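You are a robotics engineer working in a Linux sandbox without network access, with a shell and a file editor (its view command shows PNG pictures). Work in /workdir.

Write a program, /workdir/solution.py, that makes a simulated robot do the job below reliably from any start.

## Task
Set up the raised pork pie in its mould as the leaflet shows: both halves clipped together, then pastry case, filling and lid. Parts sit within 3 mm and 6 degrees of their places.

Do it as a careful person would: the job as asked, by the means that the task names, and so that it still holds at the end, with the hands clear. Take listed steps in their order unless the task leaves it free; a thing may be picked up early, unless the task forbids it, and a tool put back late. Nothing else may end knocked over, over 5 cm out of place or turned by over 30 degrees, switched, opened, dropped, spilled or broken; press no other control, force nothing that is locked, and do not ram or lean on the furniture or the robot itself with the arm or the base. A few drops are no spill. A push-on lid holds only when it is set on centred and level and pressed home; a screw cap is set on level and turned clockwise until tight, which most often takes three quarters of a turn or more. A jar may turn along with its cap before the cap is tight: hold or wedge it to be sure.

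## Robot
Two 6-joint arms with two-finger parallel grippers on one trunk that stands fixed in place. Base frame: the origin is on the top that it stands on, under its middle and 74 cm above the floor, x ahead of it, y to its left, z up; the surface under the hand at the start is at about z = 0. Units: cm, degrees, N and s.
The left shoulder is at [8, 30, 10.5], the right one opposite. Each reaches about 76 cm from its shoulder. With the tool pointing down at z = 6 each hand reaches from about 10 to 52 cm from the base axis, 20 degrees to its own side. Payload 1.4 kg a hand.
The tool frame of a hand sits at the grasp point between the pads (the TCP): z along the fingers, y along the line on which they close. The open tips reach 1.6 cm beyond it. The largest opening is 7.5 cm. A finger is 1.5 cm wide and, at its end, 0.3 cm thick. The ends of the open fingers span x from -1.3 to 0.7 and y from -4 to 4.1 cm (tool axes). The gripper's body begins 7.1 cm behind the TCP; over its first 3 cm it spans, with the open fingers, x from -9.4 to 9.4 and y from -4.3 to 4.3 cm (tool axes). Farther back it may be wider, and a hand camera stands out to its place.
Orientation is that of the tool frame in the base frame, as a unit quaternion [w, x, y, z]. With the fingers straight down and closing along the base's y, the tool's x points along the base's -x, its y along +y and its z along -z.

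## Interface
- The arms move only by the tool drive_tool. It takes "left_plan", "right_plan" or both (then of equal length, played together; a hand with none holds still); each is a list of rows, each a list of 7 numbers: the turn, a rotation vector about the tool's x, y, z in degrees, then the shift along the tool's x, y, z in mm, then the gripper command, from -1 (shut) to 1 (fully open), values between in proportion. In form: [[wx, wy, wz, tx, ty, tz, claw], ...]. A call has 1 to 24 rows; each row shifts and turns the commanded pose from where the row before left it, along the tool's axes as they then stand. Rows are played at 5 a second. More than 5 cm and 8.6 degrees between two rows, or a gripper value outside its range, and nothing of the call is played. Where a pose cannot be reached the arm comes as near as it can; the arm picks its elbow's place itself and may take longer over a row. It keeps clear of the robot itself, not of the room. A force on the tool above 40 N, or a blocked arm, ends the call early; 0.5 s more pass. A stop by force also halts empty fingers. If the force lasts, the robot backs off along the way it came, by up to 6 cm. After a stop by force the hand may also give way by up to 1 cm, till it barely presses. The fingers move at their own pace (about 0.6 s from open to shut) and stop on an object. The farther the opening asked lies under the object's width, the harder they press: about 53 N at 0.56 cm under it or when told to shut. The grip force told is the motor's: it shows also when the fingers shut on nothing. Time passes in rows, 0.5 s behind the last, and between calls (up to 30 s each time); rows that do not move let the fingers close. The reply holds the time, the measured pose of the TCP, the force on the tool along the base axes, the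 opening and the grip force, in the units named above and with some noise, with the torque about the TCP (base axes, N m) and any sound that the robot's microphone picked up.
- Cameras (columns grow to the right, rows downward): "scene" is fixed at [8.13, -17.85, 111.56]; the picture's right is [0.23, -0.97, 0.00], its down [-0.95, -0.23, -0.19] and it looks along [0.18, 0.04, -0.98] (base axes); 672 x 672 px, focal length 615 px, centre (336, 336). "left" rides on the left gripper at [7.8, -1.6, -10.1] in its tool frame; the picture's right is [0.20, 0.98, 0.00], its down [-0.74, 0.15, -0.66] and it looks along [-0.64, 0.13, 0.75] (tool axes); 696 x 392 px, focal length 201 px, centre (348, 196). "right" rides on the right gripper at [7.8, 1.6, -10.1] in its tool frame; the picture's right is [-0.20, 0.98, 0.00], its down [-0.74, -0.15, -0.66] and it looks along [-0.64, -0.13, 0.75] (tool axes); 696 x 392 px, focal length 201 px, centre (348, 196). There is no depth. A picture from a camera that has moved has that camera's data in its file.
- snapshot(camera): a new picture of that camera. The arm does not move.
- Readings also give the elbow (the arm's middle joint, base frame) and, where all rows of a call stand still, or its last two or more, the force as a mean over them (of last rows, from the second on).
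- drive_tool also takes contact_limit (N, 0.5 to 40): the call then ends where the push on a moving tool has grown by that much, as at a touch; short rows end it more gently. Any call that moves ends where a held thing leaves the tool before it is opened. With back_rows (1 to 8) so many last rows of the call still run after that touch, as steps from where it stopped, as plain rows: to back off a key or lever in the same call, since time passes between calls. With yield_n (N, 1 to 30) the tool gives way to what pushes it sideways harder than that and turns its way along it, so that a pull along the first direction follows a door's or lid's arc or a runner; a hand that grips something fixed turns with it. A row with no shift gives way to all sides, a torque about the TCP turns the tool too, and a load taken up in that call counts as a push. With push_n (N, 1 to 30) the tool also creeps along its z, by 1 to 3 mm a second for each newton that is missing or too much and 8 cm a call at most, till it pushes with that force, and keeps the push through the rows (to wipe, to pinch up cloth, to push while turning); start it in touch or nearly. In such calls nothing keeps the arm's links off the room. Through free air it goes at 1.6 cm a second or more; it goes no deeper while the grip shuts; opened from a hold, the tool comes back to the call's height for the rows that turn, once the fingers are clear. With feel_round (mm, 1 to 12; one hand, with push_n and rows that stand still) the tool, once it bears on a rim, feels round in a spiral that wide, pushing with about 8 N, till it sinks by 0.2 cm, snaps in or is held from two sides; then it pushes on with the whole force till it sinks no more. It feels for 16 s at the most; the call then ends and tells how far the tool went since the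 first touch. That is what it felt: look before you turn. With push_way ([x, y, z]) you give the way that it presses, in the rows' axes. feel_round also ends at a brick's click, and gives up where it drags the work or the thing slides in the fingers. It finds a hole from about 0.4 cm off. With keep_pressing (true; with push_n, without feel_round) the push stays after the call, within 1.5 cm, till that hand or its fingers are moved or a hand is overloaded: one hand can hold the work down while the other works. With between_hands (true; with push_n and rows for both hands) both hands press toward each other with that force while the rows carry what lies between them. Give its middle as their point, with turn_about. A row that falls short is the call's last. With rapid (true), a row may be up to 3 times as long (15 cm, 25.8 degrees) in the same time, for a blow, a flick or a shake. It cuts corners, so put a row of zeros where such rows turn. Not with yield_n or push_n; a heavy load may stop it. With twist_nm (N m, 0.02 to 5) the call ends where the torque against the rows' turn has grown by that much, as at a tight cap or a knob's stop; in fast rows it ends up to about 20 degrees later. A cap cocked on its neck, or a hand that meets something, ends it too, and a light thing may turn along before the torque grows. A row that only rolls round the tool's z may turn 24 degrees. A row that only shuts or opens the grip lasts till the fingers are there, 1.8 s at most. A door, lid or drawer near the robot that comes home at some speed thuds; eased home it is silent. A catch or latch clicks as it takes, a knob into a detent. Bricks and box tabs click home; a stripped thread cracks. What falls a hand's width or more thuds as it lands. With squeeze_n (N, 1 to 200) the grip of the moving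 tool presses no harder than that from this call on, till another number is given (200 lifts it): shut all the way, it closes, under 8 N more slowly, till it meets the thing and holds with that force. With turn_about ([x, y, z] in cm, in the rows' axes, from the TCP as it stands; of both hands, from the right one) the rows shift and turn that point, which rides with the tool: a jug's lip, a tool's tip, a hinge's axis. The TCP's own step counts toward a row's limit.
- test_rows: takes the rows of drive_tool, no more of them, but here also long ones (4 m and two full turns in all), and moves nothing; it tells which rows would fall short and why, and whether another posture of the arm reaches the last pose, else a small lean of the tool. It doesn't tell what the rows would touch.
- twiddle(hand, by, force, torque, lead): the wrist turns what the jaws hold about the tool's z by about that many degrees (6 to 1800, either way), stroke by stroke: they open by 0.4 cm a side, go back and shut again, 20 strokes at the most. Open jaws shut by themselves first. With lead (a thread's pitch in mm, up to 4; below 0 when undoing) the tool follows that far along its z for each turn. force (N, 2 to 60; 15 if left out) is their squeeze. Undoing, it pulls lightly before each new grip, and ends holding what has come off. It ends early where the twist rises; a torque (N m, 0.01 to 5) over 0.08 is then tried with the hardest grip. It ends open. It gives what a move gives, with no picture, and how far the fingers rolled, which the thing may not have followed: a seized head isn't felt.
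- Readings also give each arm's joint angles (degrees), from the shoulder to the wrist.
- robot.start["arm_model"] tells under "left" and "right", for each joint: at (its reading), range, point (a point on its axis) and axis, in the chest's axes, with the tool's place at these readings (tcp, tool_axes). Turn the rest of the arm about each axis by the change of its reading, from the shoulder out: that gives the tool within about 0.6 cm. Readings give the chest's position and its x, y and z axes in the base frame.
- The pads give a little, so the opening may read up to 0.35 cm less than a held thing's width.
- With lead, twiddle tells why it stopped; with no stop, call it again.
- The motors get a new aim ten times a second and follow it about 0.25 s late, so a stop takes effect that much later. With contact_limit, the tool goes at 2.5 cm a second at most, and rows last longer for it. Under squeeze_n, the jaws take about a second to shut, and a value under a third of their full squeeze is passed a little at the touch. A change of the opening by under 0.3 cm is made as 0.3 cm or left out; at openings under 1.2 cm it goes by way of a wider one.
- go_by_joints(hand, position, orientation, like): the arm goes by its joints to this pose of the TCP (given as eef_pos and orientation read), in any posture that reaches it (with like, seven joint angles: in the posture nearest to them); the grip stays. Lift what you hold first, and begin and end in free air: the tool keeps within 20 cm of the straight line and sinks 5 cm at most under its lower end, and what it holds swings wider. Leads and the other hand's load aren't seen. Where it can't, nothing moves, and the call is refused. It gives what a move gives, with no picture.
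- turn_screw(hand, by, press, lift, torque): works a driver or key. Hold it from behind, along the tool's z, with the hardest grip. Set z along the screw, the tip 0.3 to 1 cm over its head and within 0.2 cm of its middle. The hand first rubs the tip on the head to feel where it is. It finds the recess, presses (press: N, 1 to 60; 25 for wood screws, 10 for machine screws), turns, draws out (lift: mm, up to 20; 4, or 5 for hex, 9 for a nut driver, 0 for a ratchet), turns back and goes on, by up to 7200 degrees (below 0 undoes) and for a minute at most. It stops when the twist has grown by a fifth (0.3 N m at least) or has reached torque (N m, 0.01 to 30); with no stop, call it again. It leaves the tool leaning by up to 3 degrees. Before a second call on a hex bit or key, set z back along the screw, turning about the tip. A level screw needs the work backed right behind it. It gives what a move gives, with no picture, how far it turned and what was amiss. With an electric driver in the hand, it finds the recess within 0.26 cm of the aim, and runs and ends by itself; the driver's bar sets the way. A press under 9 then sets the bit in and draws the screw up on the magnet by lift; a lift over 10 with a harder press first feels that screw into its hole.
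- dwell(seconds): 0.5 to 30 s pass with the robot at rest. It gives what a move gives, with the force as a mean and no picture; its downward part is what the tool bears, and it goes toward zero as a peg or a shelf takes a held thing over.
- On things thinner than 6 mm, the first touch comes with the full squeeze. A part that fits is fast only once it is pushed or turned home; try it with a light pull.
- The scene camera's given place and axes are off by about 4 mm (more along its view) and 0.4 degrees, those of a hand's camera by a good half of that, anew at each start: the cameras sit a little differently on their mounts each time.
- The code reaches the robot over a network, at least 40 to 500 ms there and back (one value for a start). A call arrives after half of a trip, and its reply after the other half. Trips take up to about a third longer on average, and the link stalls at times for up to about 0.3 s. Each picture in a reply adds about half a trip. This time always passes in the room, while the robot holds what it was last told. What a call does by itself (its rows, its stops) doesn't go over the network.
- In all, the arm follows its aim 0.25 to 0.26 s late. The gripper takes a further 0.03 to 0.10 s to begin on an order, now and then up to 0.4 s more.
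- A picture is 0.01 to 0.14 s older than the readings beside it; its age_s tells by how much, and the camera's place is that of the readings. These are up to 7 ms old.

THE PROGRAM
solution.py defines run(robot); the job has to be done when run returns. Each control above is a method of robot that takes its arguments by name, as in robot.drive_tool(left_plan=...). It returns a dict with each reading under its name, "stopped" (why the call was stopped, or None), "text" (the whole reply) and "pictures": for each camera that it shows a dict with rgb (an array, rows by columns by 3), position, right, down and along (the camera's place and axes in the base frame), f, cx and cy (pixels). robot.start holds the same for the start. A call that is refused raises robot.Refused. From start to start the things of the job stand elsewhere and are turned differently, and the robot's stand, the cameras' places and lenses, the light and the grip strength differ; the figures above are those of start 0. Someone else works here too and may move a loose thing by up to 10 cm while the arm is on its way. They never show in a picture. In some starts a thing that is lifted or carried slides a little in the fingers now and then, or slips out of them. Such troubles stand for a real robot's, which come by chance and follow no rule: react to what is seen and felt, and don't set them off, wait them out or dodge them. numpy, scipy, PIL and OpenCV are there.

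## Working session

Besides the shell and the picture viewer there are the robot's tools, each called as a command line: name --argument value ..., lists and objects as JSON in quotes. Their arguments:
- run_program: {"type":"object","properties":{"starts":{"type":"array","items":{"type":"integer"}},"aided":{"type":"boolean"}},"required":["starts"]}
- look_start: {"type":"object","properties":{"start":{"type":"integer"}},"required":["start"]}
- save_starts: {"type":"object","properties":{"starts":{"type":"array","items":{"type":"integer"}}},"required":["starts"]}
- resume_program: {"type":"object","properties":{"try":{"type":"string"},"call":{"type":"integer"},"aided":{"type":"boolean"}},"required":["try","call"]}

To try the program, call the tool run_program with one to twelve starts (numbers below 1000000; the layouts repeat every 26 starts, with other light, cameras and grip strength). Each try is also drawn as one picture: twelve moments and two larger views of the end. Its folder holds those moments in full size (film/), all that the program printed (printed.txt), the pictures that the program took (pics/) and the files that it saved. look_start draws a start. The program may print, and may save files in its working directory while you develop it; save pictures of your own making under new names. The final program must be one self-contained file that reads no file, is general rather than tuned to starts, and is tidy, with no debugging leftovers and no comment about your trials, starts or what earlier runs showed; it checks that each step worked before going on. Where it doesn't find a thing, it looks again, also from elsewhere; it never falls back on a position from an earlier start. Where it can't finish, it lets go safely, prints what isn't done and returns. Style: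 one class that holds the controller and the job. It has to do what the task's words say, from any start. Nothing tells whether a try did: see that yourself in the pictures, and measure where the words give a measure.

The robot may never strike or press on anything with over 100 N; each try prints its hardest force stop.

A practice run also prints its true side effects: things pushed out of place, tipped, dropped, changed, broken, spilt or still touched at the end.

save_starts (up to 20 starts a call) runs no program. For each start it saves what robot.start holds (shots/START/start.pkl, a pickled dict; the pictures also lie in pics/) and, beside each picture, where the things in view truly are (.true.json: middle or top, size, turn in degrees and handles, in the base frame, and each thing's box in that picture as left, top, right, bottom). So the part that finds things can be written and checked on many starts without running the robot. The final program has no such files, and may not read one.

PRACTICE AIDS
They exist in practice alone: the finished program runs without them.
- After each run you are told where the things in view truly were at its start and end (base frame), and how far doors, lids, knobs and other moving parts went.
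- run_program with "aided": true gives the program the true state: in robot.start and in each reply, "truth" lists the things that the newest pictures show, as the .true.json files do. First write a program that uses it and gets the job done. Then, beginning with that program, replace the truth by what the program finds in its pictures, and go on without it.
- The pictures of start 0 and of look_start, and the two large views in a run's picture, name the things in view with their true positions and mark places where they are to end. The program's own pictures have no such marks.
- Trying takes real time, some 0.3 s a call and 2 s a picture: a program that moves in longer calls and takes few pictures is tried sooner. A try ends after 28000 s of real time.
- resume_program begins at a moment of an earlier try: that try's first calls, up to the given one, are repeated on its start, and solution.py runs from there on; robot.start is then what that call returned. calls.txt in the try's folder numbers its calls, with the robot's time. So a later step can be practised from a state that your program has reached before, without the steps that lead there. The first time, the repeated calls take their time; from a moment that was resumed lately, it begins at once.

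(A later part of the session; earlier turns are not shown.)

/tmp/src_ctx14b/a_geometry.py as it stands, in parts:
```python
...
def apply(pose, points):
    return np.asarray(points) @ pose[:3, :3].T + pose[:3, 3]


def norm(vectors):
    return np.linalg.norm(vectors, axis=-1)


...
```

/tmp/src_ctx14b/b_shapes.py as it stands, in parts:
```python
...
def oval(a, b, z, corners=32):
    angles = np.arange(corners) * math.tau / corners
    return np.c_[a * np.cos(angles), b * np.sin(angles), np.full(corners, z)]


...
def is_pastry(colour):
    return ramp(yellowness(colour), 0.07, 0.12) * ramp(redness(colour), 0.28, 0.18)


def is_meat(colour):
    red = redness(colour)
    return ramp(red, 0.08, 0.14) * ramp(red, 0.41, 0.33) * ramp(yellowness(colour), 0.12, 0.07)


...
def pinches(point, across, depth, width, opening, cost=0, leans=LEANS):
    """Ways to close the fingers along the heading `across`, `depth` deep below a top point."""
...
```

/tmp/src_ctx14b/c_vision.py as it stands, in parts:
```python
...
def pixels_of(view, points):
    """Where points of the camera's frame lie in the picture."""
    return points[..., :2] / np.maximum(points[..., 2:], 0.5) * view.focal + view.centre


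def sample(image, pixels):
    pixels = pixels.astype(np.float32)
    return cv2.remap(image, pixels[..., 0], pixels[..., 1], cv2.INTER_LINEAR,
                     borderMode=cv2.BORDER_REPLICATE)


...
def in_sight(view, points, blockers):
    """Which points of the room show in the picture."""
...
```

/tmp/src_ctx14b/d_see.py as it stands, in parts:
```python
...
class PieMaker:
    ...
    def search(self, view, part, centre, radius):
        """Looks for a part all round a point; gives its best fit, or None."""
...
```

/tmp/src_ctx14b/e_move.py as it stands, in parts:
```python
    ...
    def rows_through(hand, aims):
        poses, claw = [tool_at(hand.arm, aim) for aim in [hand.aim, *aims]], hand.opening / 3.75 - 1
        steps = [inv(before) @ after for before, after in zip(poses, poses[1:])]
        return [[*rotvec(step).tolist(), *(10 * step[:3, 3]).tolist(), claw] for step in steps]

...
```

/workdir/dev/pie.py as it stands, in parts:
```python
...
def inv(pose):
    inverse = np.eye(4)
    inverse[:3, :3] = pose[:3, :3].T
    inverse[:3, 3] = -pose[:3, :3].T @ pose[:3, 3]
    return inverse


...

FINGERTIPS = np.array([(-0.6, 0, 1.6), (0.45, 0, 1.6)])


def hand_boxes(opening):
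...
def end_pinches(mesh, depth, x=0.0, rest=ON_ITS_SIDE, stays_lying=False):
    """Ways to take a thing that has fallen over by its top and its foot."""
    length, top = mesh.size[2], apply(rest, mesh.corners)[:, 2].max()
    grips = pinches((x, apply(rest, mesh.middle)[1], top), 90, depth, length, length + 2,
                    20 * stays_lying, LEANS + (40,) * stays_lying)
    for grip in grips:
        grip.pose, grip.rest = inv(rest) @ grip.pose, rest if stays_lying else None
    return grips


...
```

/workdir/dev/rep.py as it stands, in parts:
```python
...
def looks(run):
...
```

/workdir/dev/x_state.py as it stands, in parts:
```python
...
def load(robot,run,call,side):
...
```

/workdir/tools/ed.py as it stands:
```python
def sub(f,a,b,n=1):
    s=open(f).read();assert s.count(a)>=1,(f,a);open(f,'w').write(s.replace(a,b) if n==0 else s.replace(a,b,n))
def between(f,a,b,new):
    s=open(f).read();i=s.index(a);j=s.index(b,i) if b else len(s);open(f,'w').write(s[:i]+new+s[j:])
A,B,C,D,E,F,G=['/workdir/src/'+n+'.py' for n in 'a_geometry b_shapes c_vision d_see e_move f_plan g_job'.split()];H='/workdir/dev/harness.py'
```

run_program --starts '[156,159,160,163,165,167,171,181]' --aided true

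```text
start 156: the program ran to its end; ended at 1802 s after 382 calls; force stops 0; side effects: none; picture: runs/050_start156/film.png
truly, at the start (base frame, cm): mould half middle [28.0, -5.2, 4.1], turned -19.0 degrees; mould half middle [44.2, -12.6, 4.1], turned 18.0 degrees; mould clip middle [24.5, -14.0, 4.3], turned -90.0 degrees; mould clip middle [24.5, -40.0, 4.3], turned -90.0 degrees; pastry case middle [45.8, -46.5, 4.3], turned 142.0 degrees; pork filling middle [16.8, -48.5, 2.3], turned 92.0 degrees; pastry lid middle [33.5, -47.0, 3.7], turned -90.0 degrees; mould base middle [34.0, -27.0, 1.9], turned -90.0 degrees; red prep board middle [34.0, -27.0, 1.8], turned -90.0 degrees
truly, at the end (base frame, cm): mould half middle [32.3, -27.0, 4.4], turned 91.0 degrees; mould half middle [36.0, -27.0, 4.4], turned -89.0 degrees; mould clip middle [35.6, -25.7, 2.8], turned 24.0 degrees; mould clip middle [33.9, -27.4, 2.8], turned 25.0 degrees; pastry case middle [45.8, -46.5, 4.3], turned 142.0 degrees; pork filling middle [16.8, -48.5, 2.3], turned 92.0 degrees; pastry lid middle [33.5, -47.0, 3.7], turned -90.0 degrees; mould base middle [34.0, -27.0, 1.9], turned -90.0 degrees; red prep board middle [34.0, -27.0, 1.8], turned -90.0 degrees
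Setback: the mould clip has slipped out.
Setback: the mould clip is not where it was.
Setback: the mould clip is not where it was.
Setback: the mould clip has slipped out.
Setback: the mould half is not where it was.
Setback: the mould half is not where it was.
The mould half was let go in its place, and shows nowhere else.
Setback: the mould half is not in sight.
Setback: the mould clip is not where it was.
Setback: the mould clip is not where it was.
Setback: the mould clip is not in sight.
Setback: the mould clip is not where it was.
Setback: the mould clip is not where it was.
Setback: the mould clip is not in sight.
Setback: the mould clip cannot be reached.
Setback: the mould clip is not where it was.
Setback: the mould clip is not in sight.
Setback: the mould clip is not where it was.
Setback: the mould clip is not in sight.
FAILED RuntimeError('too many setbacks')

start 159: the program ran to its end; ended at 1314 s after 367 calls; force stops 0; side effects: none; picture: runs/050_start159/film.png
truly, at the start (base frame, cm): mould half middle [25.1, 0.3, 4.1], turned -43.0 degrees; mould half middle [38.7, -3.2, 4.1], turned -92.0 degrees; mould clip middle [24.5, -9.0, 4.3], turned -90.0 degrees; mould clip middle [24.5, -35.0, 4.3], turned -90.0 degrees; pastry case middle [44.9, -34.2, 4.3], turned -161.0 degrees; pork filling middle [25.6, -52.3, 2.7], turned 173.0 degrees; pastry lid middle [33.5, -42.0, 3.7], turned -90.0 degrees; mould base middle [34.0, -22.0, 1.9], turned -90.0 degrees; red prep board middle [34.0, -22.0, 1.8], turned -90.0 degrees; pork pie leaflet middle [62.4, -24.7, 13.3], turned -87.0 degrees
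truly, at the end (base frame, cm): mould half middle [35.7, -21.9, 4.4], turned -90.0 degrees; mould half middle [32.2, -22.0, 4.4], turned 89.0 degrees; mould clip middle [34.0, -15.9, 4.6], turned 90.0 degrees; mould clip middle [32.7, -19.9, 5.1], turned 76.0 degrees; pastry case middle [42.1, -27.5, 4.5], turned -137.0 degrees; pork filling middle [25.6, -52.4, 2.7], turned 173.0 degrees; pastry lid middle [33.5, -42.0, 3.7], turned -90.0 degrees; mould base middle [34.0, -22.0, 1.9], turned -90.0 degrees; red prep board middle [34.0, -22.0, 1.8], turned -90.0 degrees; pork pie leaflet middle [62.4, -24.7, 13.3], turned -87.0 degrees
s not a number from -1 to 1.
Setback: a move was refused: 1.0266666666666664 is not a number from -1 to 1.
Setback: a move was refused: 1.0266666666666664 is not a number from -1 to 1.
Setback: a move was refused: 1.0266666666666664 is not a number from -1 to 1.
Setback: a move was refused: 1.0266666666666664 is not a number from -1 to 1.
Setback: a move was refused: 1.0266666666666664 is not a number from -1 to 1.
Setback: a move was refused: 1.0266666666666664 is not a number from -1 to 1.
Setback: a move was refused: 1.0266666666666664 is not a number from -1 to 1.
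Setback: a move was refused: 1.0266666666666664 is not a number from -1 to 1.
Setback: a move was refused: 1.0266666666666664 is not a number from -1 to 1.
Setback: a move was refused: 1.0266666666666664 is not a number from -1 to 1.
Setback: a move was refused: 1.0266666666666664 is not a number from -1 to 1.
Setback: a move was refused: 1.0266666666666664 is not a number from -1 to 1.
Setback: a move was refused: 1.0266666666666664 is not a number from -1 to 1.
Setback: a move was refused: 1.0266666666666664 is not a number from -1 to 1.
Setback: a move was refused: 1.0266666666666664 is not a number from -1 to 1.
Setback: a move was refused: 1.0266666666666664 is not a number from -1 to 1.
Setback: a move was refused: 1.0266666666666664 is not a number from -1 to 1.
Setback: a move was refused: 1.0266666666666664 is not a number from -1 to 1.
Setback: a move was refused: 1.0266666666666664 is not a number from -1 to 1.
Setback: a move was refused: 1.0266666666666664 is not a number from -1 to 1.
Setback: a move was refused: 1.0266666666666664 is not a number from -1 to 1.
Setback: a move was refused: 1.0266666666666664 is not a number from -1 to 1.
Setback: a move was refused: 1.0266666666666664 is not a number from -1 to 1.
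Setback: a move was refused: 1.0266666666666664 is not a number from -1 to 1.
Setback: a move was refused: 1.0266666666666664 is not a number from -1 to 1.
Setback: a move was refused: 1.0266666666666664 is not a number from -1 to 1.
Setback: a move was refused: 1.0266666666666664 is not a number from -1 to 1.
Setback: a move was refused: 1.0266666666666664 is not a number from -1 to 1.
Setback: a move was refused: 1.0266666666666664 is not a number from -1 to 1.
Setback: a move was refused: 1.0266666666666664 is not a number from -1 to 1.
Setback: a move was refused: 1.0266666666666664 is not a number from -1 to 1.
Not in place: pastry case, pork filling, pastry lid.

start 160: the program ran to its end; ended at 1904 s after 498 calls; force stops 0; side effects: none; picture: runs/050_start160/film.png
truly, at the start (base frame, cm): mould half middle [23.5, -9.3, 4.1], turned 1.0 degrees; mould half middle [44.3, -23.1, 4.1], turned -96.0 degrees; mould clip middle [24.5, -19.0, 4.3], turned -90.0 degrees; mould clip middle [24.5, -45.0, 4.3], turned -90.0 degrees; pastry case middle [45.4, -40.5, 4.3], turned -109.0 degrees; pork filling middle [23.6, -33.6, 3.6], turned -139.0 degrees; pastry lid middle [33.5, -52.0, 3.7], turned -90.0 degrees; mould base middle [34.0, -32.0, 1.9], turned -90.0 degrees; red prep board middle [34.0, -32.0, 1.8], turned -90.0 degrees
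truly, at the end (base frame, cm): mould half middle [35.8, -32.1, 4.4], turned -90.0 degrees; mould half middle [32.3, -32.0, 4.4], turned 90.0 degrees; mould clip middle [28.8, -20.5, 4.3], turned -158.0 degrees; mould clip middle [31.7, -39.0, 4.6], turned -91.0 degrees; pastry case middle [45.4, -40.5, 4.3], turned -109.0 degrees; pork filling middle [23.6, -33.6, 3.6], turned -139.0 degrees; pastry lid middle [33.5, -52.0, 3.7], turned -90.0 degrees; mould base middle [34.0, -32.0, 1.9], turned -90.0 degrees; red prep board middle [34.0, -32.0, 1.8], turned -90.0 degrees; pork pie leaflet middle [64.4, -32.0, 13.3], turned -91.0 degrees
Setback: the mould half has slipped out.
Setback: the mould clip has slipped out.
Setback: the mould clip is not where it was.
Setback: the mould clip is not where it was.
Setback: the mould clip has slipped out.
Setback: the mould clip cannot be reached.
Setback: the mould clip is not where it was.
Setback: the mould clip keeps moving.
Setback: the mould clip is not where it was.
Setback: the fingers missed the mould clip.
Setback: the mould clip is not where it was.
Setback: the mould clip is not where it was.
Setback: the mould clip keeps moving.
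Setback: the mould clip is not where it was.
FAILED RuntimeError('too many setbacks')

start 163: the program ran to its end; ended at 987 s after 413 calls; force stops 0; side effects: none; picture: runs/050_start163/film.png
truly, at the start (base frame, cm): mould half middle [26.4, 23.6, 4.1], turned -142.0 degrees; mould half middle [40.1, 11.4, 4.1], turned -125.0 degrees; mould clip middle [19.5, 11.0, 4.3], turned -90.0 degrees; mould clip middle [19.5, -15.0, 4.3], turned -90.0 degrees; pastry case middle [41.1, -15.1, 4.3], turned -10.0 degrees; pork filling middle [20.8, -31.3, 3.2], turned -105.0 degrees; pastry lid middle [28.5, -22.0, 3.7], turned -90.0 degrees; pork pie leaflet middle [59.7, -6.5, 13.3], turned -88.0 degrees; mould base middle [29.0, -2.0, 1.9], turned -90.0 degrees; red prep board middle [29.0, -2.0, 1.8], turned -90.0 degrees
truly, at the end (base frame, cm): mould half middle [30.6, -2.1, 4.4], turned -90.0 degrees; mould half middle [27.3, -2.0, 4.4], turned 90.0 degrees; mould clip middle [28.9, 4.2, 4.6], turned 90.0 degrees; mould clip middle [28.9, -8.2, 4.6], turned -90.0 degrees; pastry case middle [39.2, -12.4, 4.4], turned 39.0 degrees; pork filling middle [20.8, -31.3, 3.2], turned -106.0 degrees; pastry lid middle [28.5, -22.0, 3.7], turned -90.0 degrees; mould base middle [29.0, -2.0, 1.9], turned -90.0 degrees; red prep board middle [29.0, -2.0, 1.8], turned -90.0 degrees; pork pie leaflet middle [59.7, -6.5, 13.3], turned -88.0 degrees
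s not a number from -1 to 1.
Setback: a move was refused: 1.0266666666666664 is not a number from -1 to 1.
Setback: a move was refused: 1.0266666666666664 is not a number from -1 to 1.
Setback: a move was refused: 1.0266666666666664 is not a number from -1 to 1.
Setback: a move was refused: 1.0266666666666664 is not a number from -1 to 1.
Setback: a move was refused: 1.0266666666666664 is not a number from -1 to 1.
Setback: a move was refused: 1.0266666666666664 is not a number from -1 to 1.
Setback: a move was refused: 1.0266666666666664 is not a number from -1 to 1.
Setback: a move was refused: 1.0266666666666664 is not a number from -1 to 1.
Setback: a move was refused: 1.0266666666666664 is not a number from -1 to 1.
Setback: a move was refused: 1.0266666666666664 is not a number from -1 to 1.
Setback: a move was refused: 1.0266666666666664 is not a number from -1 to 1.
Setback: a move was refused: 1.0266666666666664 is not a number from -1 to 1.
Setback: a move was refused: 1.0266666666666664 is not a number from -1 to 1.
Setback: a move was refused: 1.0266666666666664 is not a number from -1 to 1.
Setback: a move was refused: 1.0266666666666664 is not a number from -1 to 1.
Setback: a move was refused: 1.0266666666666664 is not a number from -1 to 1.
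Setback: a move was refused: 1.0266666666666664 is not a number from -1 to 1.
Setback: a move was refused: 1.0266666666666664 is not a number from -1 to 1.
Setback: a move was refused: 1.0266666666666664 is not a number from -1 to 1.
Setback: a move was refused: 1.0266666666666664 is not a number from -1 to 1.
Setback: a move was refused: 1.0266666666666664 is not a number from -1 to 1.
Setback: a move was refused: 1.0266666666666664 is not a number from -1 to 1.
Setback: a move was refused: 1.0266666666666664 is not a number from -1 to 1.
Setback: a move was refused: 1.0266666666666664 is not a number from -1 to 1.
Setback: a move was refused: 1.0266666666666664 is not a number from -1 to 1.
Setback: a move was refused: 1.0266666666666664 is not a number from -1 to 1.
Setback: a move was refused: 1.0266666666666664 is not a number from -1 to 1.
Setback: a move was refused: 1.0266666666666664 is not a number from -1 to 1.
Setback: a move was refused: 1.0266666666666664 is not a number from -1 to 1.
Setback: a move was refused: 1.0266666666666664 is not a number from -1 to 1.
Setback: a move was refused: 1.0266666666666664 is not a number from -1 to 1.
Not in place: pastry case, pork filling, pastry lid.

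start 165: the program ran to its end; ended at 1962 s after 511 calls; force stops 0; side effects: none; picture: runs/050_start165/film.png
truly, at the start (base frame, cm): mould half middle [40.8, 28.0, 4.1], turned -127.0 degrees; mould half middle [44.5, 9.2, 4.1], turned -105.0 degrees; mould clip middle [24.5, 16.0, 4.3], turned -90.0 degrees; mould clip middle [24.5, -10.0, 4.3], turned -90.0 degrees; pastry case middle [45.8, -16.0, 4.3], turned -112.0 degrees; pork filling middle [20.2, -6.5, 3.6], turned 92.0 degrees; pastry lid middle [33.5, -17.0, 3.7], turned -90.0 degrees; mould base middle [34.0, 3.0, 1.9], turned -90.0 degrees; red prep board middle [34.0, 3.0, 1.8], turned -90.0 degrees; pork pie leaflet middle [64.0, 6.1, 13.3], turned -97.0 degrees
truly, at the end (base frame, cm): mould half middle [32.4, 3.0, 4.4], turned 89.0 degrees; mould half middle [35.7, 3.0, 4.4], turned -91.0 degrees; mould clip middle [18.9, 0.5, 0.8], turned -97.0 degrees; mould clip middle [34.1, 9.3, 4.6], turned 89.0 degrees; pastry case middle [45.8, -16.0, 4.3], turned -112.0 degrees; pork filling middle [20.2, -6.5, 3.6], turned 92.0 degrees; pastry lid middle [33.5, -17.0, 3.7], turned -90.0 degrees; mould base middle [34.1, 3.0, 1.9], turned -91.0 degrees; red prep board middle [34.0, 3.0, 1.8], turned -90.0 degrees; pork pie leaflet middle [64.0, 6.1, 13.3], turned -97.0 degrees
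The mould half is 0.4 cm and 1 degrees off its place.
Setback: the mould clip has slipped out.
Setback: the mould clip cannot be reached.
Setback: the mould clip is not where it was.
Setback: the mould clip has slipped out.
Setback: the mould clip is not where it was.
Setback: the mould clip is not where it was.
Setback: the mould clip cannot be reached.
Setback: the mould clip cannot be reached.
Setback: the mould clip keeps moving.
Setback: the mould clip is not where it was.
Setback: the mould clip is not in sight.
Setback: the mould clip is not where it was.
Setback: the mould clip is not where it was.
Setback: the mould clip cannot be reached.
Setback: the mould clip cannot be reached.
Setback: the mould clip keeps moving.
Setback: the mould clip cannot be reached.
Setback: the mould clip is not where it was.
Setback: the mould clip is not where it was.
Setback: the mould clip cannot be reached.
FAILED RuntimeError('too many setbacks')

start 167: the program ran to its end; ended at 1035 s after 396 calls; force stops 0; side effects: none; picture: runs/050_start167/film.png
truly, at the start (base frame, cm): mould half middle [27.2, -3.0, 4.1], turned -90.0 degrees; mould half middle [42.9, -18.6, 4.1], turned 95.0 degrees; mould clip middle [19.5, -9.0, 4.3], turned -90.0 degrees; mould clip middle [19.5, -35.0, 4.3], turned -90.0 degrees; pastry case middle [38.2, -38.2, 4.3], turned 165.0 degrees; pork filling middle [15.7, -42.1, 3.6], turned 149.0 degrees; pastry lid middle [28.5, -42.0, 3.7], turned -90.0 degrees; mould base middle [29.0, -22.0, 1.9], turned -90.0 degrees; red prep board middle [29.0, -22.0, 1.8], turned -90.0 degrees
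truly, at the end (base frame, cm): mould half middle [30.6, -22.0, 4.4], turned -90.0 degrees; mould half middle [27.3, -22.0, 4.4], turned 90.0 degrees; mould clip middle [28.9, -15.9, 4.6], turned 90.0 degrees; mould clip middle [29.0, -28.2, 4.6], turned -90.0 degrees; pastry case middle [37.3, -25.7, 4.5], turned -108.0 degrees; mould base middle [29.0, -22.0, 1.9], turned -90.0 degrees; red prep board middle [29.0, -22.0, 1.8], turned -90.0 degrees; pork pie leaflet middle [57.3, -24.9, 13.3], turned -93.0 degrees
s not a number from -1 to 1.
Setback: a move was refused: 1.0266666666666664 is not a number from -1 to 1.
Setback: a move was refused: 1.0266666666666664 is not a number from -1 to 1.
Setback: a move was refused: 1.0266666666666664 is not a number from -1 to 1.
Setback: a move was refused: 1.0266666666666664 is not a number from -1 to 1.
Setback: a move was refused: 1.0266666666666664 is not a number from -1 to 1.
Setback: a move was refused: 1.0266666666666664 is not a number from -1 to 1.
Setback: a move was refused: 1.0266666666666664 is not a number from -1 to 1.
Setback: a move was refused: 1.0266666666666664 is not a number from -1 to 1.
Setback: a move was refused: 1.0266666666666664 is not a number from -1 to 1.
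Setback: a move was refused: 1.0266666666666664 is not a number from -1 to 1.
Setback: a move was refused: 1.0266666666666664 is not a number from -1 to 1.
Setback: a move was refused: 1.0266666666666664 is not a number from -1 to 1.
Setback: a move was refused: 1.0266666666666664 is not a number from -1 to 1.
Setback: a move was refused: 1.0266666666666664 is not a number from -1 to 1.
Setback: a move was refused: 1.0266666666666664 is not a number from -1 to 1.
Setback: a move was refused: 1.0266666666666664 is not a number from -1 to 1.
Setback: a move was refused: 1.0266666666666664 is not a number from -1 to 1.
Setback: a move was refused: 1.0266666666666664 is not a number from -1 to 1.
Setback: a move was refused: 1.0266666666666664 is not a number from -1 to 1.
Setback: a move was refused: 1.0266666666666664 is not a number from -1 to 1.
Setback: a move was refused: 1.0266666666666664 is not a number from -1 to 1.
Setback: a move was refused: 1.0266666666666664 is not a number from -1 to 1.
Setback: a move was refused: 1.0266666666666664 is not a number from -1 to 1.
Setback: a move was refused: 1.0266666666666664 is not a number from -1 to 1.
Setback: a move was refused: 1.0266666666666664 is not a number from -1 to 1.
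Setback: a move was refused: 1.0266666666666664 is not a number from -1 to 1.
Setback: a move was refused: 1.0266666666666664 is not a number from -1 to 1.
Setback: a move was refused: 1.0266666666666664 is not a number from -1 to 1.
Setback: a move was refused: 1.0266666666666664 is not a number from -1 to 1.
Setback: a move was refused: 1.0266666666666664 is not a number from -1 to 1.
Setback: a move was refused: 1.0266666666666664 is not a number from -1 to 1.
Not in place: pastry case, pork filling, pastry lid.

start 171: the program ran to its end; ended at 2134 s after 512 calls; force stops 0; side effects: none; picture: runs/050_start171/film.png
truly, at the start (base frame, cm): mould half middle [25.0, 0.8, 4.1], turned -83.0 degrees; mould half middle [40.9, 19.7, 4.1], turned 89.0 degrees; mould clip middle [24.5, 16.0, 4.3], turned -90.0 degrees; mould clip middle [24.5, -10.0, 4.3], turned -90.0 degrees; pastry case middle [44.0, -13.2, 4.3], turned -66.0 degrees; pork filling middle [43.6, -26.6, 3.1], turned 50.0 degrees; pastry lid middle [33.5, -17.0, 3.7], turned -90.0 degrees; mould base middle [34.0, 3.0, 1.9], turned -90.0 degrees; red prep board middle [34.0, 3.0, 1.8], turned -90.0 degrees; pork pie leaflet middle [65.7, 8.9, 13.3], turned -88.0 degrees
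truly, at the end (base frame, cm): mould half middle [35.7, 2.9, 4.4], turned -90.0 degrees; mould half middle [32.3, 3.0, 4.4], turned 90.0 degrees; mould clip middle [30.9, 1.8, 7.8], turned -5.0 degrees; mould clip middle [33.9, 9.0, 4.6], turned 90.0 degrees; pastry case middle [44.0, -13.2, 4.3], turned -66.0 degrees; pork filling middle [43.6, -26.6, 3.0], turned 49.0 degrees; pastry lid middle [33.5, -17.0, 3.7], turned -90.0 degrees; mould base middle [34.0, 3.0, 1.9], turned -90.0 degrees; red prep board middle [34.0, 3.0, 1.8], turned -90.0 degrees; pork pie leaflet middle [65.7, 8.9, 13.3], turned -88.0 degrees
Setback: the mould clip has slipped out.
Setback: the mould clip is not where it was.
The mould half seems to have left its place.
The mould half seems to have left its place.
Setback: the mould clip is not where it was.
Setback: the mould clip has slipped out.
Setback: the mould clip has slipped out.
Setback: the mould clip has slipped out.
Setback: the mould clip cannot be reached.
Setback: the mould clip is not in sight.
Setback: the mould clip is not where it was.
Setback: the mould clip is not where it was.
Setback: the mould clip is not where it was.
Setback: the fingers missed the mould clip.
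Setback: the mould clip is not in sight.
Setback: the mould clip is not where it was.
Setback: the mould clip is not where it was.
Setback: the mould clip is not where it was.
Setback: the mould clip is not in sight.
FAILED RuntimeError('too many setbacks')

start 181: the program ran to its end; ended at 1973 s after 610 calls; force stops 0; side effects: none; picture: runs/050_start181/film.png
truly, at the start (base frame, cm): mould half middle [28.4, -7.4, 4.1], turned 82.0 degrees; mould half middle [36.7, -13.0, 4.1], turned -90.0 degrees; mould clip middle [19.5, -19.0, 4.3], turned -90.0 degrees; mould clip middle [19.5, -45.0, 4.3], turned -90.0 degrees; pastry case middle [40.5, -53.8, 4.3], turned 42.0 degrees; pork filling middle [10.8, -45.5, 2.3], turned 100.0 degrees; pastry lid middle [28.5, -52.0, 3.7], turned -90.0 degrees; mould base middle [29.0, -32.0, 1.9], turned -90.0 degrees; red prep board middle [29.0, -32.0, 1.8], turned -90.0 degrees
truly, at the end (base frame, cm): mould half middle [27.1, -31.8, 4.4], turned 90.0 degrees; mould half middle [30.6, -31.9, 4.4], turned -90.0 degrees; mould clip middle [28.9, -38.0, 4.6], turned -90.0 degrees; mould clip middle [28.9, -25.8, 4.6], turned 90.0 degrees; pastry case middle [28.7, -31.7, 5.0], turned -93.0 degrees; pork filling middle [28.4, -31.6, 8.5], turned 88.0 degrees; pastry lid middle [45.2, -35.5, 1.7], turned -56.0 degrees
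Setback: the mould clip has slipped out.
Setback: the mould clip has slipped out.
Setback: the pastry case has slipped out.
Setback: the pork filling has slipped out.
Setback: the pastry lid has slipped out.
Setback: the pastry lid has slipped out.
Setback: the pastry lid is not where it was.
Setback: the pastry lid is not where it was.
Setback: the fingers missed the pastry lid.
Setback: the fingers missed the pastry lid.
Setback: the pastry lid is not where it was.
Setback: the fingers missed the pastry lid.
Setback: the fingers missed the pastry lid.
Setback: the fingers missed the pastry lid.
Setback: the fingers missed the pastry lid.
Setback: the pastry lid cannot be reached.
Setback: the pastry lid is not where it was.
Setback: the pastry lid is not where it was.
Setback: the pastry lid is not in sight.
Setback: the pastry lid cannot be reached.
Setback: the pastry lid is not where it was.
Setback: the pastry lid is not where it was.
Setback: the pastry lid is not in sight.
Setback: the pastry lid cannot be reached.
Not in place: pastry lid.
```

```bash
cd /workdir && echo '{"max":30}' > dev/inject.json; cd dev; export OMP_NUM_THREADS=1; cat > /tmp/slips.py <<'EOF'
import pickle,sys,glob,re
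sys.path.insert(0,'/workdir/dev')
from dbg import *
for d in sorted(glob.glob('/workdir/runs/0[34]*')):
    try:L=open(d+'/dev.log').read().split('\n')
    except:continue
    ev=[(int(l.split()[0]),l.split()[4]) for i,l in enumerate(L) if 'SETBACK' in l and 'slipped out' in l and not any('INJECT' in x for x in L[max(0,i-2):i])]
    if not ev:continue
    try:st,calls=pickle.load(open(d+'/calls.pkl','rb'));S=pickle.load(open(d+'/states.pkl','rb'))
    except:continue
    t=[]
    for c,k in ev:
        s=[q for q in S if q['call']<=c]
        if not s:continue
        s=s[-1];base=[p for n,p,_ in s['parts'] if n=='base']
        n,kk,r=calls[c-1];side=s['side']
        if side+'_eef_pos' not in r or not base:continue
        p=np.array(r[side+'_eef_pos']);q=p-base[0][:3,3]
        t.append('%s d%.0f z%.0f'%(k,norm(q[:2]),p[2]))
    print(d[-12:],'; '.join(t))
EOF
python3 /tmp/slips.py; ls -d ../runs/0[34]* | wc -l
```

```text
/030_start13 clip d22 z8
s/030_start9 half d17 z10
031_start124 half d17 z13
032_start105 clip d15 z11; filling d26 z12
040_start106 half d16 z14
040_start111 half d20 z14; clip d10 z13; clip d12 z13; clip d26 z8
040_start115 clip d11 z14
040_start129 case d24 z14; filling d8 z13
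042_start106 half d21 z14; clip d17 z10
042_start111 filling d38 z8
042_start125 clip d11 z12; clip d23 z12; lid d20 z13
047_start107 half d13 z10; filling d34 z13; filling d33 z7
047_start117 filling d23 z8; filling d21 z14; filling d22 z12
047_start118 half d14 z9; half d8 z11; half d18 z9; clip d16 z10; clip d16 z9
048_start149 half d15 z13; clip d13 z11; lid d17 z13
048_start150 half d6 z12; half d24 z9; half d20 z10
048_start151 half d20 z9; half d20 z11; half d6 z11; filling d22 z8
048_start152 case d1 z13
048_start153 filling d23 z11
61
```

```bash
cd /workdir && for s in 159 181; do echo == $s; grep -n "SETBACK\|HUNT\|take \|inspect\|stock \|DOUBT\|SEATED\|INJECT" runs/050_start$s/dev.log | grep -v refused | awk -F: '$1>95' | cut -c1-150 | awk -v s=$s 's==159 && NR<=26 || s==181 && /filling|lid/ && n++<24'; done
```

```text
== 159
96: 97  stock clip off [ 2.  0. -0.] -6 (90, 90) clip off [ 2. -0.  0.] -1 (0, 0) case off [ 2. -0.  0.] -1 (0, 0) filling MISSING lid off [ 2. -0.  0
97: 97  take clip left 3.0 [-1.17 -0.00 5.02|-87.3 -0.0 157.4] aside [-59.  26.  95.  32.  18.  32.]
101:101  inspect clip 0.55 [-11.92 -9.83 2.30|2.9 90.0 -2.9] e(-0.3 -0.3 -0.0 63 90/90)
102:101  take clip left 21.3 [-1.18 0.00 0.61|-0.0 -100.0 -0.0] aside [-65.  44.  63.  64.   5.  29.]
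120:122  stock clip off [2. 1. 0.] -65 (90, 90) clip off [ 2. -0.  0.] -1 (0, 0) case off [ 2. -0.  0.] -1 (0, 0) filling MISSING lid off [ 2. -0.  0.
121:122  take clip right 3.1 [-1.17 -0.00 5.02|-87.3 -0.0 157.4] aside [ 34.  35.  80.  40. -22. -41.]
125:126  inspect clip 0.40 [-26.47 8.95 2.30|7.4 89.8 -7.4] e(0.1 0.2 0.0 66 90/90)
126:126  take clip right 3.1 [-1.17 -0.00 5.02|-87.3 -0.0 157.4] aside [ 33.  35.  82.  41. -23. -43.]
144:148  stock clip off [ 2. -0.  0.] 4 (0, 0) clip off [ 2. -0.  0.] -1 (0, 0) case off [ 2. -0.  0.] -1 (0, 0) filling MISSING lid off [ 2. -0.  0.]
145:148  take clip right 4.7 [-0.48 0.00 5.40|0.0 -20.0 0.0]  [ -8. -14. 128.  63.  20.  83.]
149:151  inspect clip 0.42 [13.04 -9.51 1.50|0.0 -0.0 -4.1] e(-0.0 -0.0 0.0 -4 0/0)
150:151  take clip right 3.0 [-0.61 0.00 5.38|0.0 -10.0 0.0]  [-16. -13. 128.  63.  10.  78.]
159:159  INJECT clip 0.81
160:162  SETBACK the mould clip has slipped out
164:168  stock half off [ 2. -0. -0.] -2 (0, 0) half off [-2. -0. -0.] 178 (0, 0) clip off [ 2. -0.  0.] 4 (0, 0) clip MISSING case off [ 2. -0.  0.] 
165:168  take half right 1.2 [0.68 3.20 4.58|15.7 -0.0 179.3] TRUE-UP [ 14.  16.  99.  62. -10. -75.]
168:172  inspect half 0.23 [0.08 0.22 1.79|-0.1 0.1 0.7] e(0.1 -0.1 -0.0 -0 0/0)
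169:172  SEATED half False s0.50 0.26 0.6 [0.05 0.25 0.30|-0.0 0.0 0.6] TRUE hal(-0.1 0.15 0.0 1/0) hal(0 -0.05 0.0 1/0) cli(4 -1.3 0.5 -14/18)
170:172  take half right 1.2 [0.68 3.20 4.58|15.7 -0.0 179.3] TRUE-UP [ 14.  16.  99.  63. -10. -76.]
183:184  inspect half 0.28 [-0.00 0.03 1.91|-0.8 -0.2 0.3] e(0.1 -0.1 0.1 0 1/0)
184:184  SEATED half True s0.47 0.14 0.8 [-0.01 0.07 0.41|-0.7 -0.2 0.2] TRUE hal(-0.1 0.05 0.0 0/0) hal(0 -0.15 0.0 0/0) cli(4 -1.3 0.5 -14/18)
186:188  stock half off [-1. -0.  0.] 179 (0, 0) clip off [ 2. -0.  0.] 4 (0, 0) clip MISSING case off [ 2. -0.  0.] -1 (0, 0) filling MISSING lid off
187:188  take half right 1.1 [-0.68 3.20 4.58|0.0 -10.0 0.0] TRUE-UP [ 18.   3. 115.  59. -10. -71.]
190:192  inspect half 0.55 [0.01 -0.22 1.80|0.1 0.1 179.5] e(-0.1 -0.0 0.0 -1 0/0)
191:192  SEATED half True s0.48 0.25 0.6 [0.06 -0.25 0.30|0.0 -0.0 179.4] TRUE hal(-0.1 0.05 0.0 0/0) hal(0 -0.15 0.0 0/0) cli(4 -1.3 0.5 -14/18)
193:196  stock clip off [ 2. -0.  0.] 4 (0, 0) clip MISSING case off [ 2. -0.  0.] -1 (0, 0) filling MISSING lid off [ 2. -0.  0.] -0 (0, 0)
== 181
277:254  take filling right 0.9 [-0.56 2.25 2.05|-89.8 -7.9 7.9] aside [-71. -24. 140.  53.   2.  11.]
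280:257  inspect filling 0.51 [13.16 -16.05 2.27|89.8 7.1 7.1] e(0.1 0.0 -0.0 -1 90/90)
281:258  take filling right 0.9 [-0.56 2.25 2.05|-89.8 -7.9 7.9] aside [-71. -23. 140.  53.   2.  10.]
301:281  take filling right 3.9 [-0.54 0.00 4.18|0.0 -10.0 0.0]  [31. 23. 91. 56. -1. -8.]
304:284  inspect filling 0.65 [-21.59 8.38 1.50|0.0 0.0 126.9] e(0.1 0.1 -0.0 1 0/0)
305:284  take filling right 3.7 [-0.54 0.00 4.18|0.0 -10.0 0.0]  [32. 23. 92. 56. -1. -5.]
317:295  INJECT filling 0.98
318:297  SETBACK the pork filling has slipped out
322:302  stock filling MISSING
323:302  take filling NONE
326:305  inspect filling 0.36 [-0.04 0.32 2.77|-0.0 0.0 0.1] e(0.7 -0.2 -3.7 -1 0/27)
327:305  SEATED filling True s0.13 0.29 0.0 [-0.08 0.28 1.30|0.0 0.0 -0.0] TRUE hal(-0.1 -0.15 0.0 0/0) hal(-0.1 -0.05 0.0 0/0) cli(-0.05 -0.1 0.0 0/0
330:308  take lid right 2.1 [-0.25 -0.43 3.18|5.2 -9.1 59.8]  [-43.  11. 108.  52.  -2. -13.]
333:311  inspect lid 0.65 [19.93 -0.46 2.30|-0.0 -0.0 -0.3] e(0.0 0.1 0.0 -0 0/0)
334:311  take lid right 2.1 [-0.25 -0.43 3.18|5.2 -9.1 59.8]  [-43.  11. 107.  52.  -2. -13.]
344:320  INJECT lid 0.84
345:321  SETBACK the pastry lid has slipped out
350:326  take lid right 3.5 [0.27 0.46 3.10|-0.0 -0.0 -120.0]  [-21.  13. 108.  59.  -0.  31.]
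353:329  inspect lid 0.61 [6.31 4.03 1.80|-0.0 -0.0 158.0] e(-0.1 0.2 0.0 -0 0/0)
354:329  take lid right 3.4 [0.27 0.46 3.10|-0.0 -0.0 -120.0]  [-21.  13. 108.  59.   0.  31.]
363:337  INJECT lid 0.74
364:338  SETBACK the pastry lid has slipped out
368:343  stock lid off [ 1. -1. -0.] 23 (0, 143)
369:343  take lid right 2.2 [0.25 0.43 3.18|-10.5 -6.0 -119.6]  [-12.  16. 103.  54.  -8. -49.]
```

```bash
cd /workdir && PYTHONPATH=tools python3 - <<'EOF'
from ed import *
sub(B,"""    grips = pinches((x, apply(rest, mesh.middle)[1], top), 90, depth, length, length + 2,
                    20 * stays_lying, LEANS + (40,) * stays_lying)
""","""    grips = pinches((x, apply(rest, mesh.middle)[1], top), 90, depth, length,
                    min(length + 2, WIDEST), 20 * stays_lying, LEANS + (40,) * stays_lying)
""")
sub(B,"FINGERTIPS = np.array([(-0.6, 0, 1.6), (0.45, 0, 1.6)])\n","FINGERTIPS = np.array([(-0.6, 0, 1.6), (0.45, 0, 1.6)])\nWIDEST = 7.5  # opening of the fingers\n")
EOF
grep -n "7\.5\b" src/*.py | grep -v "17\.5" | cut -c1-150; grep -n "inspect clip\|SEATED clip\|take clip\|HUNT\|SETBACK" runs/050_start159/dev.log | grep -v refused | awk -F: '$1>193' | cut -c1-210 | head -14
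cd dev; export OMP_NUM_THREADS=1; python3 - <<'EOF'
import cv2,numpy as np
a=cv2.imread('/workdir/runs/050_start181/ov/305.jpg')
import glob
b=[l.split()[0] for l in open('/workdir/runs/050_start159/dev.log') if 'SEATED clip True' in l]
print(b)
ims=[a]+[cv2.imread('/workdir/runs/050_start159/ov/%03d.jpg'%int(k)) for k in b[:2]]
cv2.imwrite('/tmp/m.png',np.hstack([i[60:560,420:960] for i in ims]))
EOF
```

```text
src/b_shapes.py:174:WIDEST = 7.5  # opening of the fingers
src/b_shapes.py:327:            grips=pinches((0, 0, 5.6), 90, 1.4, 6, 7.5), lying_grips=end_pinches(CASE_MESH, 1.6),
src/b_shapes.py:333:               spare_grips=pinches((0, 0, 4.1), 0, 1.9, 7.28, 7.5, cost=8),
src/d_see.py:57:                      usual_sag=np.zeros(6), opening=7.5, part=None, sunk=False, bumped=False,
src/e_move.py:160:        hand.opening = min(opening, 7.5)
src/g_job.py:9:            hand.opening = 7.5
src/g_job.py:60:        opening = min(max(hand.width, hand.grip.width) + extra, 7.5)
src/g_job.py:245:                     and self.has_room(hand, goal(turn), 7.5, obstacles, 0.1)), 0)
src/g_job.py:246:        self.set_fingers(hand, 7.5, rows=3)
src/g_job.py:254:            self.set_fingers(hand, 7.5, rows=3)
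194:196  take clip NONE
197:199  SETBACK the mould clip is not where it was
201:203  HUNT clip
211:213  take clip left 1.0 [-0.61 0.00 5.38|0.0 -10.0 0.0] aside [-50.  21.  92.  57.   1.   8.]
215:218  SETBACK the mould clip is not where it was
219:222  HUNT clip
239:244  SETBACK the mould clip is not in sight
242:248  take clip right 2.9 [-0.48 0.00 5.40|0.0 -20.0 0.0]  [55. 23. 89. 56. 16. 53.]
246:251  inspect clip 0.57 [-23.90 -5.96 1.50|0.0 0.0 86.9] e(0.1 -0.1 -0.0 1 0/0)
247:251  take clip right 3.0 [-0.48 0.00 5.40|0.0 -20.0 0.0]  [55. 23. 88. 58. 17. 57.]
279:284  inspect clip 0.59 [-6.31 0.05 1.81|0.1 0.1 178.4] e(0.0 0.3 0.0 -0 0/0)
282:284  SEATED clip False s0.49 0.21 1.1 [-6.36 0.04 0.30|0.0 -0.0 178.9] TRUE hal(-0.1 0.05 0.0 0/0) hal(0 -0.15 0.0 -1/0) cli(0.05 0 0.0 -1/0) cli(4 -1.3 0.5 -14/17)
285:288  take clip right 1.2 [-0.61 0.00 5.38|0.0 -10.0 0.0] TRUE-UP [ 27.  14. 100.  61.  -9. -61.]
288:292  inspect clip 0.57 [-6.31 0.03 1.81|0.0 -0.0 178.2] e(0.0 0.2 -0.0 -1 0/0)
['292', '299']
```

View /tmp/m.png

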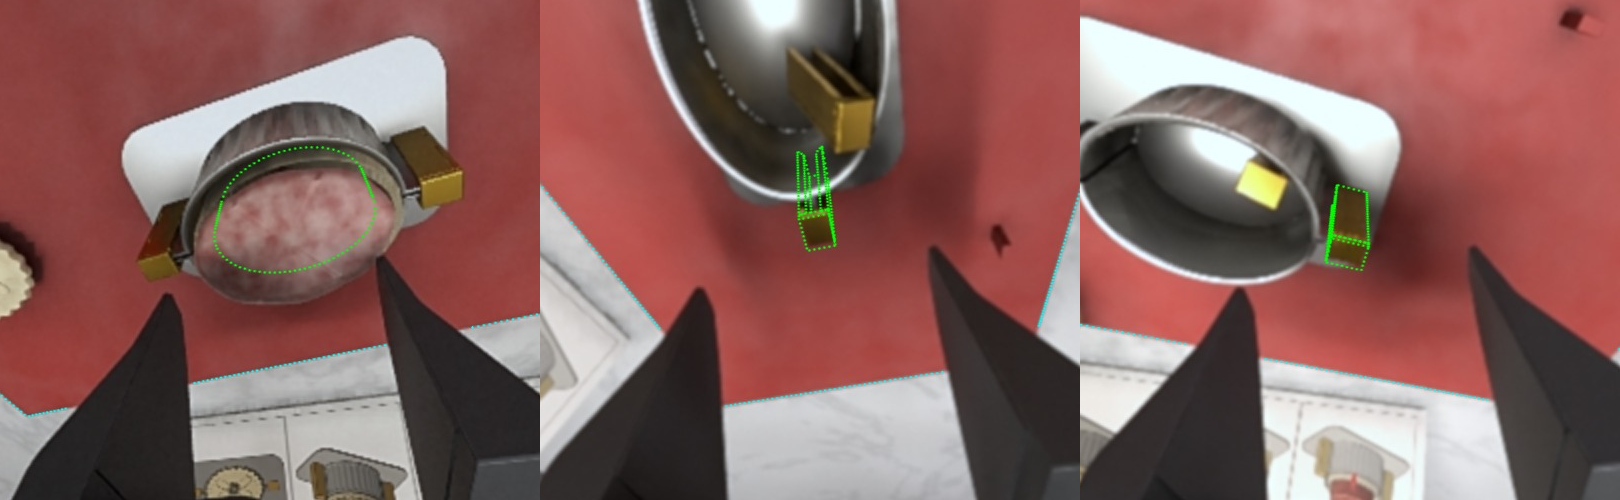

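```bash
cd /workdir && sed -i 's/opening=7\.5/opening=WIDEST/; s/min(opening, 7\.5)/min(opening, WIDEST)/; s/hand\.opening = 7\.5/hand.opening = WIDEST/; s/extra, 7\.5)/extra, WIDEST)/; s/goal(turn), 7\.5,/goal(turn), WIDEST,/; s/set_fingers(hand, 7\.5/set_fingers(hand, WIDEST/; s/1\.4, 6, 7\.5)/1.4, 6, WIDEST)/; s/7\.28, 7\.5,/7.28, WIDEST,/' src/*.py && sed -i 's|hand.opening / 3.75 - 1|2 * hand.opening / WIDEST - 1|' src/e_move.py && ./build.sh && cd dev && export OMP_NUM_THREADS=1 && cat > t_rim.py <<'EOF'
from rep import *
import re
for d in sorted(glob.glob('/workdir/runs/04[278]_*'))+['/workdir/runs/050_start181']:
    want={int(l.split()[0]) for l in open(d+'/dev.log') if re.search(r'inspect filling .* \[-?0\.\d+ -?0\.\d+ [2-7]\.',l)}
    if not want:continue
    t=[]
    for call,m,h,v,T,s in looks(d.split('/')[-1]):
        if call in want and m.parts[4].pose is not None:
            pts=apply(m.parts[4].pose,oval(4.2,2.8,5.6));v.mask=None
            pts=pts[in_sight(v,pts,[])];c=sample(v.image,pixels_of(v,apply(inv(v.pose),pts))[None])
            t.append('%.2f/%.2f'%(is_meat(c).mean(),is_pastry(c).mean()))
    print(d[-12:],*t,end=' | ')
EOF
python3 t_rim.py; cd ..; for s in 160 165; do echo; echo == $s; grep -n "SETBACK\|HUNT\|take clip\|inspect clip\|INJECT\|fingers 0" runs/050_start$s/dev.log | awk '/INJECT/{f=1} f' | cut -d: -f2 | cut -c1-118 | head -42; done
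```

```text
042_start110 0.00/1.00 | 042_start111 0.04/0.95 | 042_start112 0.04/0.93 0.07/0.82 0.03/0.85 | 042_start125 0.05/0.93 | 042_start128 0.01/0.98 | 047_start106 0.04/0.95 | 047_start107 0.03/0.96 | 047_start109 0.00/1.00 | 047_start114 0.00/0.99 0.04/0.95 | 047_start116 0.02/0.95 | 047_start117 0.05/0.94 | 047_start120 0.03/0.95 | 047_start136 0.03/0.97 | 047_start138 0.02/0.95 | 048_start131 0.01/0.92 | 048_start144 0.04/0.94 | 048_start147 0.02/0.97 | 048_start148 0.09/0.87 | 048_start149 0.04/0.95 0.07/0.93 0.05/0.94 | 048_start150 0.04/0.94 | 048_start151 0.01/0.97 0.05/0.93 | 048_start152 0.07/0.91 0.05/0.91 0.03/0.94 | 048_start153 0.03/0.96 0.03/0.95 | 048_start154 0.07/0.90 0.08/0.84 0.13/0.76 0.14/0.76 | 050_start181 0.52/0.46 | 
== 160
108  INJECT clip 0.65
110  SETBACK the mould clip has slipped out
116  take clip right 3.5 [0.61 -0.00 5.38|15.7 -0.0 179.3]  [ 21.  -7. 123.  54.  -1.  -8.]
119  SETBACK the mould clip is not where it was
124  HUNT clip
128  take clip NONE
131  SETBACK the mould clip is not where it was
135  take clip right 2.9 [-0.61 0.00 5.38|0.0 -10.0 0.0]  [-43.  -6. 122.  57.   7.  46.]
138  inspect clip 0.58 [12.98 -9.45 1.50|-0.0 0.0 -1.3] e(0.0 0.0 0.0 -1 0/0)
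138  take clip right 2.9 [-0.61 0.00 5.38|0.0 -10.0 0.0]  [-43.  -6. 122.  57.   7.  48.]
144  fingers 0 -> 1.12 60.7 N
146  INJECT clip 0.80
147  SETBACK the mould clip has slipped out
164  take clip NONE
167  inspect clip 0.49 [7.34 -1.01 1.77|-0.0 0.0 -4.9] e(1.2 -0.3 0.0 -4 0/0)
167  take clip right 1.2 [-0.61 0.00 5.38|0.0 -10.0 0.0] aside [-23.   4. 112.  61.   9.  72.]
169  inspect clip 0.57 [7.05 -2.37 1.80|0.0 0.0 -0.6] e(-0.1 -0.0 0.0 0 0/0)
169  take clip NONE
169  SETBACK the mould clip cannot be reached
173  HUNT clip
197  take clip right 2.8 [-0.61 0.00 5.38|0.0 -10.0 0.0]  [ 26.  -4. 121.  55.   5.  29.]
203  inspect clip 0.00 [-11.64 -5.03 2.81|29.5 -4.4 -21.3] e(-1.1 0.6 0.9 47 30/0)
203  take clip right 3.2 [0.78 -0.00 5.30|0.0 0.0 180.0]  [ 49. -16. 135.  49.  27. -22.]
205  inspect clip 0.41 [-11.20 -5.78 2.10|-89.2 -14.2 14.2] e(2.1 0.6 -2.2 86 90/0)
205  take clip right 20.7 [0.00 -1.38 2.38|76.6 -76.6 64.3] aside [ 20.   1. 124.  45.   0.   2.]
208  inspect clip 0.38 [-11.57 -4.35 3.90|36.2 -155.8 -78.9] e(3.0 0.6 -2.1 -90 127/0)
208  take clip right 24.8 [-0.00 1.34 0.44|-95.5 -95.5 -47.6] aside [ 26.  11. 111.  59.   9.   4.]
210  SETBACK the mould clip is not where it was
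214  HUNT clip
238  take clip right 2.8 [-0.61 0.00 5.38|0.0 -10.0 0.0]  [ 26.  -4. 121.  55.   5.  29.]
244  inspect clip 0.00 [-11.97 -5.49 3.00|29.2 -4.9 -22.7] e(-1.6 1.0 1.1 45 29/0)
244  take clip right 3.2 [0.78 -0.00 5.30|0.0 0.0 180.0]  [ 50. -15. 133.  51.  28. -19.]
246  inspect clip 0.39 [-11.41 -6.97 3.97|12.8 -145.5 -97.4] e(0.8 0.3 -1.4 -103 112/0)
246  take clip right 21.7 [-0.00 1.38 4.08|-76.6 -76.6 -64.3] aside [ 18.  23. 101.  69.  -1.   9.]
249  inspect clip 0.20 [-10.13 -7.27 3.32|35.1 -154.2 -83.9] e(0.2 -0.8 -2.6 -91 124/0)
249  take clip right 25.7 [-0.00 1.34 0.44|-95.5 -95.5 -47.6] aside [ 26.   1. 123.  54.  10.   5.]
252  inspect clip 0.27 [-11.45 -6.47 3.25|-95.4 -3.6 3.2] e(1.5 0.2 -1.3 72 95/0)
252  take clip right 20.9 [0.00 -1.38 4.08|76.6 -76.6 64.3] aside [ 18.   7. 115.  53.   1.  13.]
252  SETBACK the mould clip keeps moving
256  HUNT clip
280  take clip right 2.7 [-0.61 0.00 5.38|0.0 -10.0 0.0]  [ 26.  -4. 121.  55.   5.  29.]
286  inspect clip 0.00 [-11.67 -5.29 2.75|25.0 -16.1 22.2] e(-1.4 0.7 0.9 87 30/0)

== 165
115  INJECT clip 0.45
117  SETBACK the mould clip has slipped out
122  take clip NONE
125  inspect clip 0.48 [5.40 -15.47 0.80|-123.4 8.0 123.4] e(-0.0 -0.1 0.0 35 90/90)
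125  take clip NONE
125  SETBACK the mould clip cannot be reached
129  take clip left 3.3 [0.61 -0.00 5.38|15.7 -0.0 179.3]  [-67.   1. 118.  41. -11. -58.]
132  inspect clip 0.16 [4.24 -15.86 1.58|-6.6 -44.0 154.7] e(-2.2 -1.3 3.2 -13 32/90)
132  take clip left 3.8 [0.48 -0.00 5.40|31.3 -0.0 177.3]  [-87.  -7. 134.  22. -19.  35.]
135  SETBACK the mould clip is not where it was
140  take clip right 3.0 [0.61 -0.00 5.38|15.7 -0.0 179.3]  [ 48.   1. 116.  56.  -7. -43.]
143  inspect clip 0.57 [13.22 -9.38 1.50|0.0 0.0 -1.6] e(0.1 -0.2 -0.0 -2 0/0)
143  take clip right 3.0 [0.61 -0.00 5.38|15.7 -0.0 179.3]  [ 48.   0. 116.  56.  -6. -40.]
150  fingers 0 -> 1.14 52.5 N
152  INJECT clip 0.79
153  SETBACK the mould clip has slipped out
172  take clip right 20.8 [-1.18 0.00 0.61|-0.0 -100.0 -0.0] aside [ 39.  19. 103.  51.   7.  41.]
175  inspect clip 0.33 [9.67 -1.39 1.71|2.0 6.7 -105.5] e(-2.1 0.2 2.4 89 6/90)
175  take clip right 2.5 [0.48 -0.00 5.40|31.3 -0.0 177.3]  [ 46.   7. 109.  48.  20.  59.]
177  inspect clip 0.41 [9.40 -1.29 1.65|4.3 4.0 -104.3] e(-1.9 0.6 2.3 -89 5/90)
177  take clip right 2.6 [0.48 -0.00 5.40|31.3 -0.0 177.3]  [ 47.  11. 105.  51.  22.  59.]
181  SETBACK the mould clip is not where it was
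185  take clip right 3.2 [0.61 -0.00 5.38|15.7 -0.0 179.3]  [43. 16. 98. 59. 13. 59.]
188  inspect clip 0.33 [9.39 -1.34 1.66|5.9 -1.4 -104.7] e(-1.8 0.8 2.4 -90 5/90)
188  take clip right 3.5 [0.61 -0.00 5.38|15.7 -0.0 179.3]  [43. 20. 92. 64. 13. 57.]
192  SETBACK the mould clip is not where it was
196  take clip left 2.5 [0.48 -0.00 5.40|31.3 -0.0 177.3] aside [-55.  26.  85.  47. -10. -37.]
199  inspect clip 0.29 [9.56 -1.44 2.31|-3.3 0.9 164.6] e(-1.8 0.5 3.0 -0 2/90)
199  take clip left 4.2 [0.39 -0.00 5.38|46.6 -0.0 173.9]  [-48.  29.  81.  52.  27.  53.]
202  inspect clip 0.27 [10.04 3.36 2.91|54.5 103.5 -110.8] e(0.2 0.6 0.7 -0 91/90)
202  take clip NONE
202  SETBACK the mould clip cannot be reached
207  take clip NONE
210  inspect clip 0.42 [6.81 -15.66 0.80|-121.8 11.1 121.8] e(-0.1 -1.6 0.0 40 90/90)
210  take clip NONE
210  SETBACK the mould clip cannot be reached
214  HUNT clip
225  take clip right 3.7 [0.39 -0.00 5.38|46.6 -0.0 173.9]  [ 48.   9. 108.  47.  26.  58.]
227  inspect clip 0.36 [9.56 -1.45 1.53|8.0 -3.0 -14.2] e(-2.2 0.6 2.2 1 9/90)
227  take clip right 3.4 [0.48 -0.00 5.40|31.3 -0.0 177.3]  [ 45.   7. 110.  43.  -2. -32.]
230  inspect clip 0.29 [10.27 -1.82 2.95|26.1 9.8 69.3] e(-2.9 -1.3 3.4 84 26/90)
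230  take clip right 3.8 [-0.39 0.00 5.38|0.0 -30.0 0.0]  [ 45. -17. 139.  19.  23.  64.]
```

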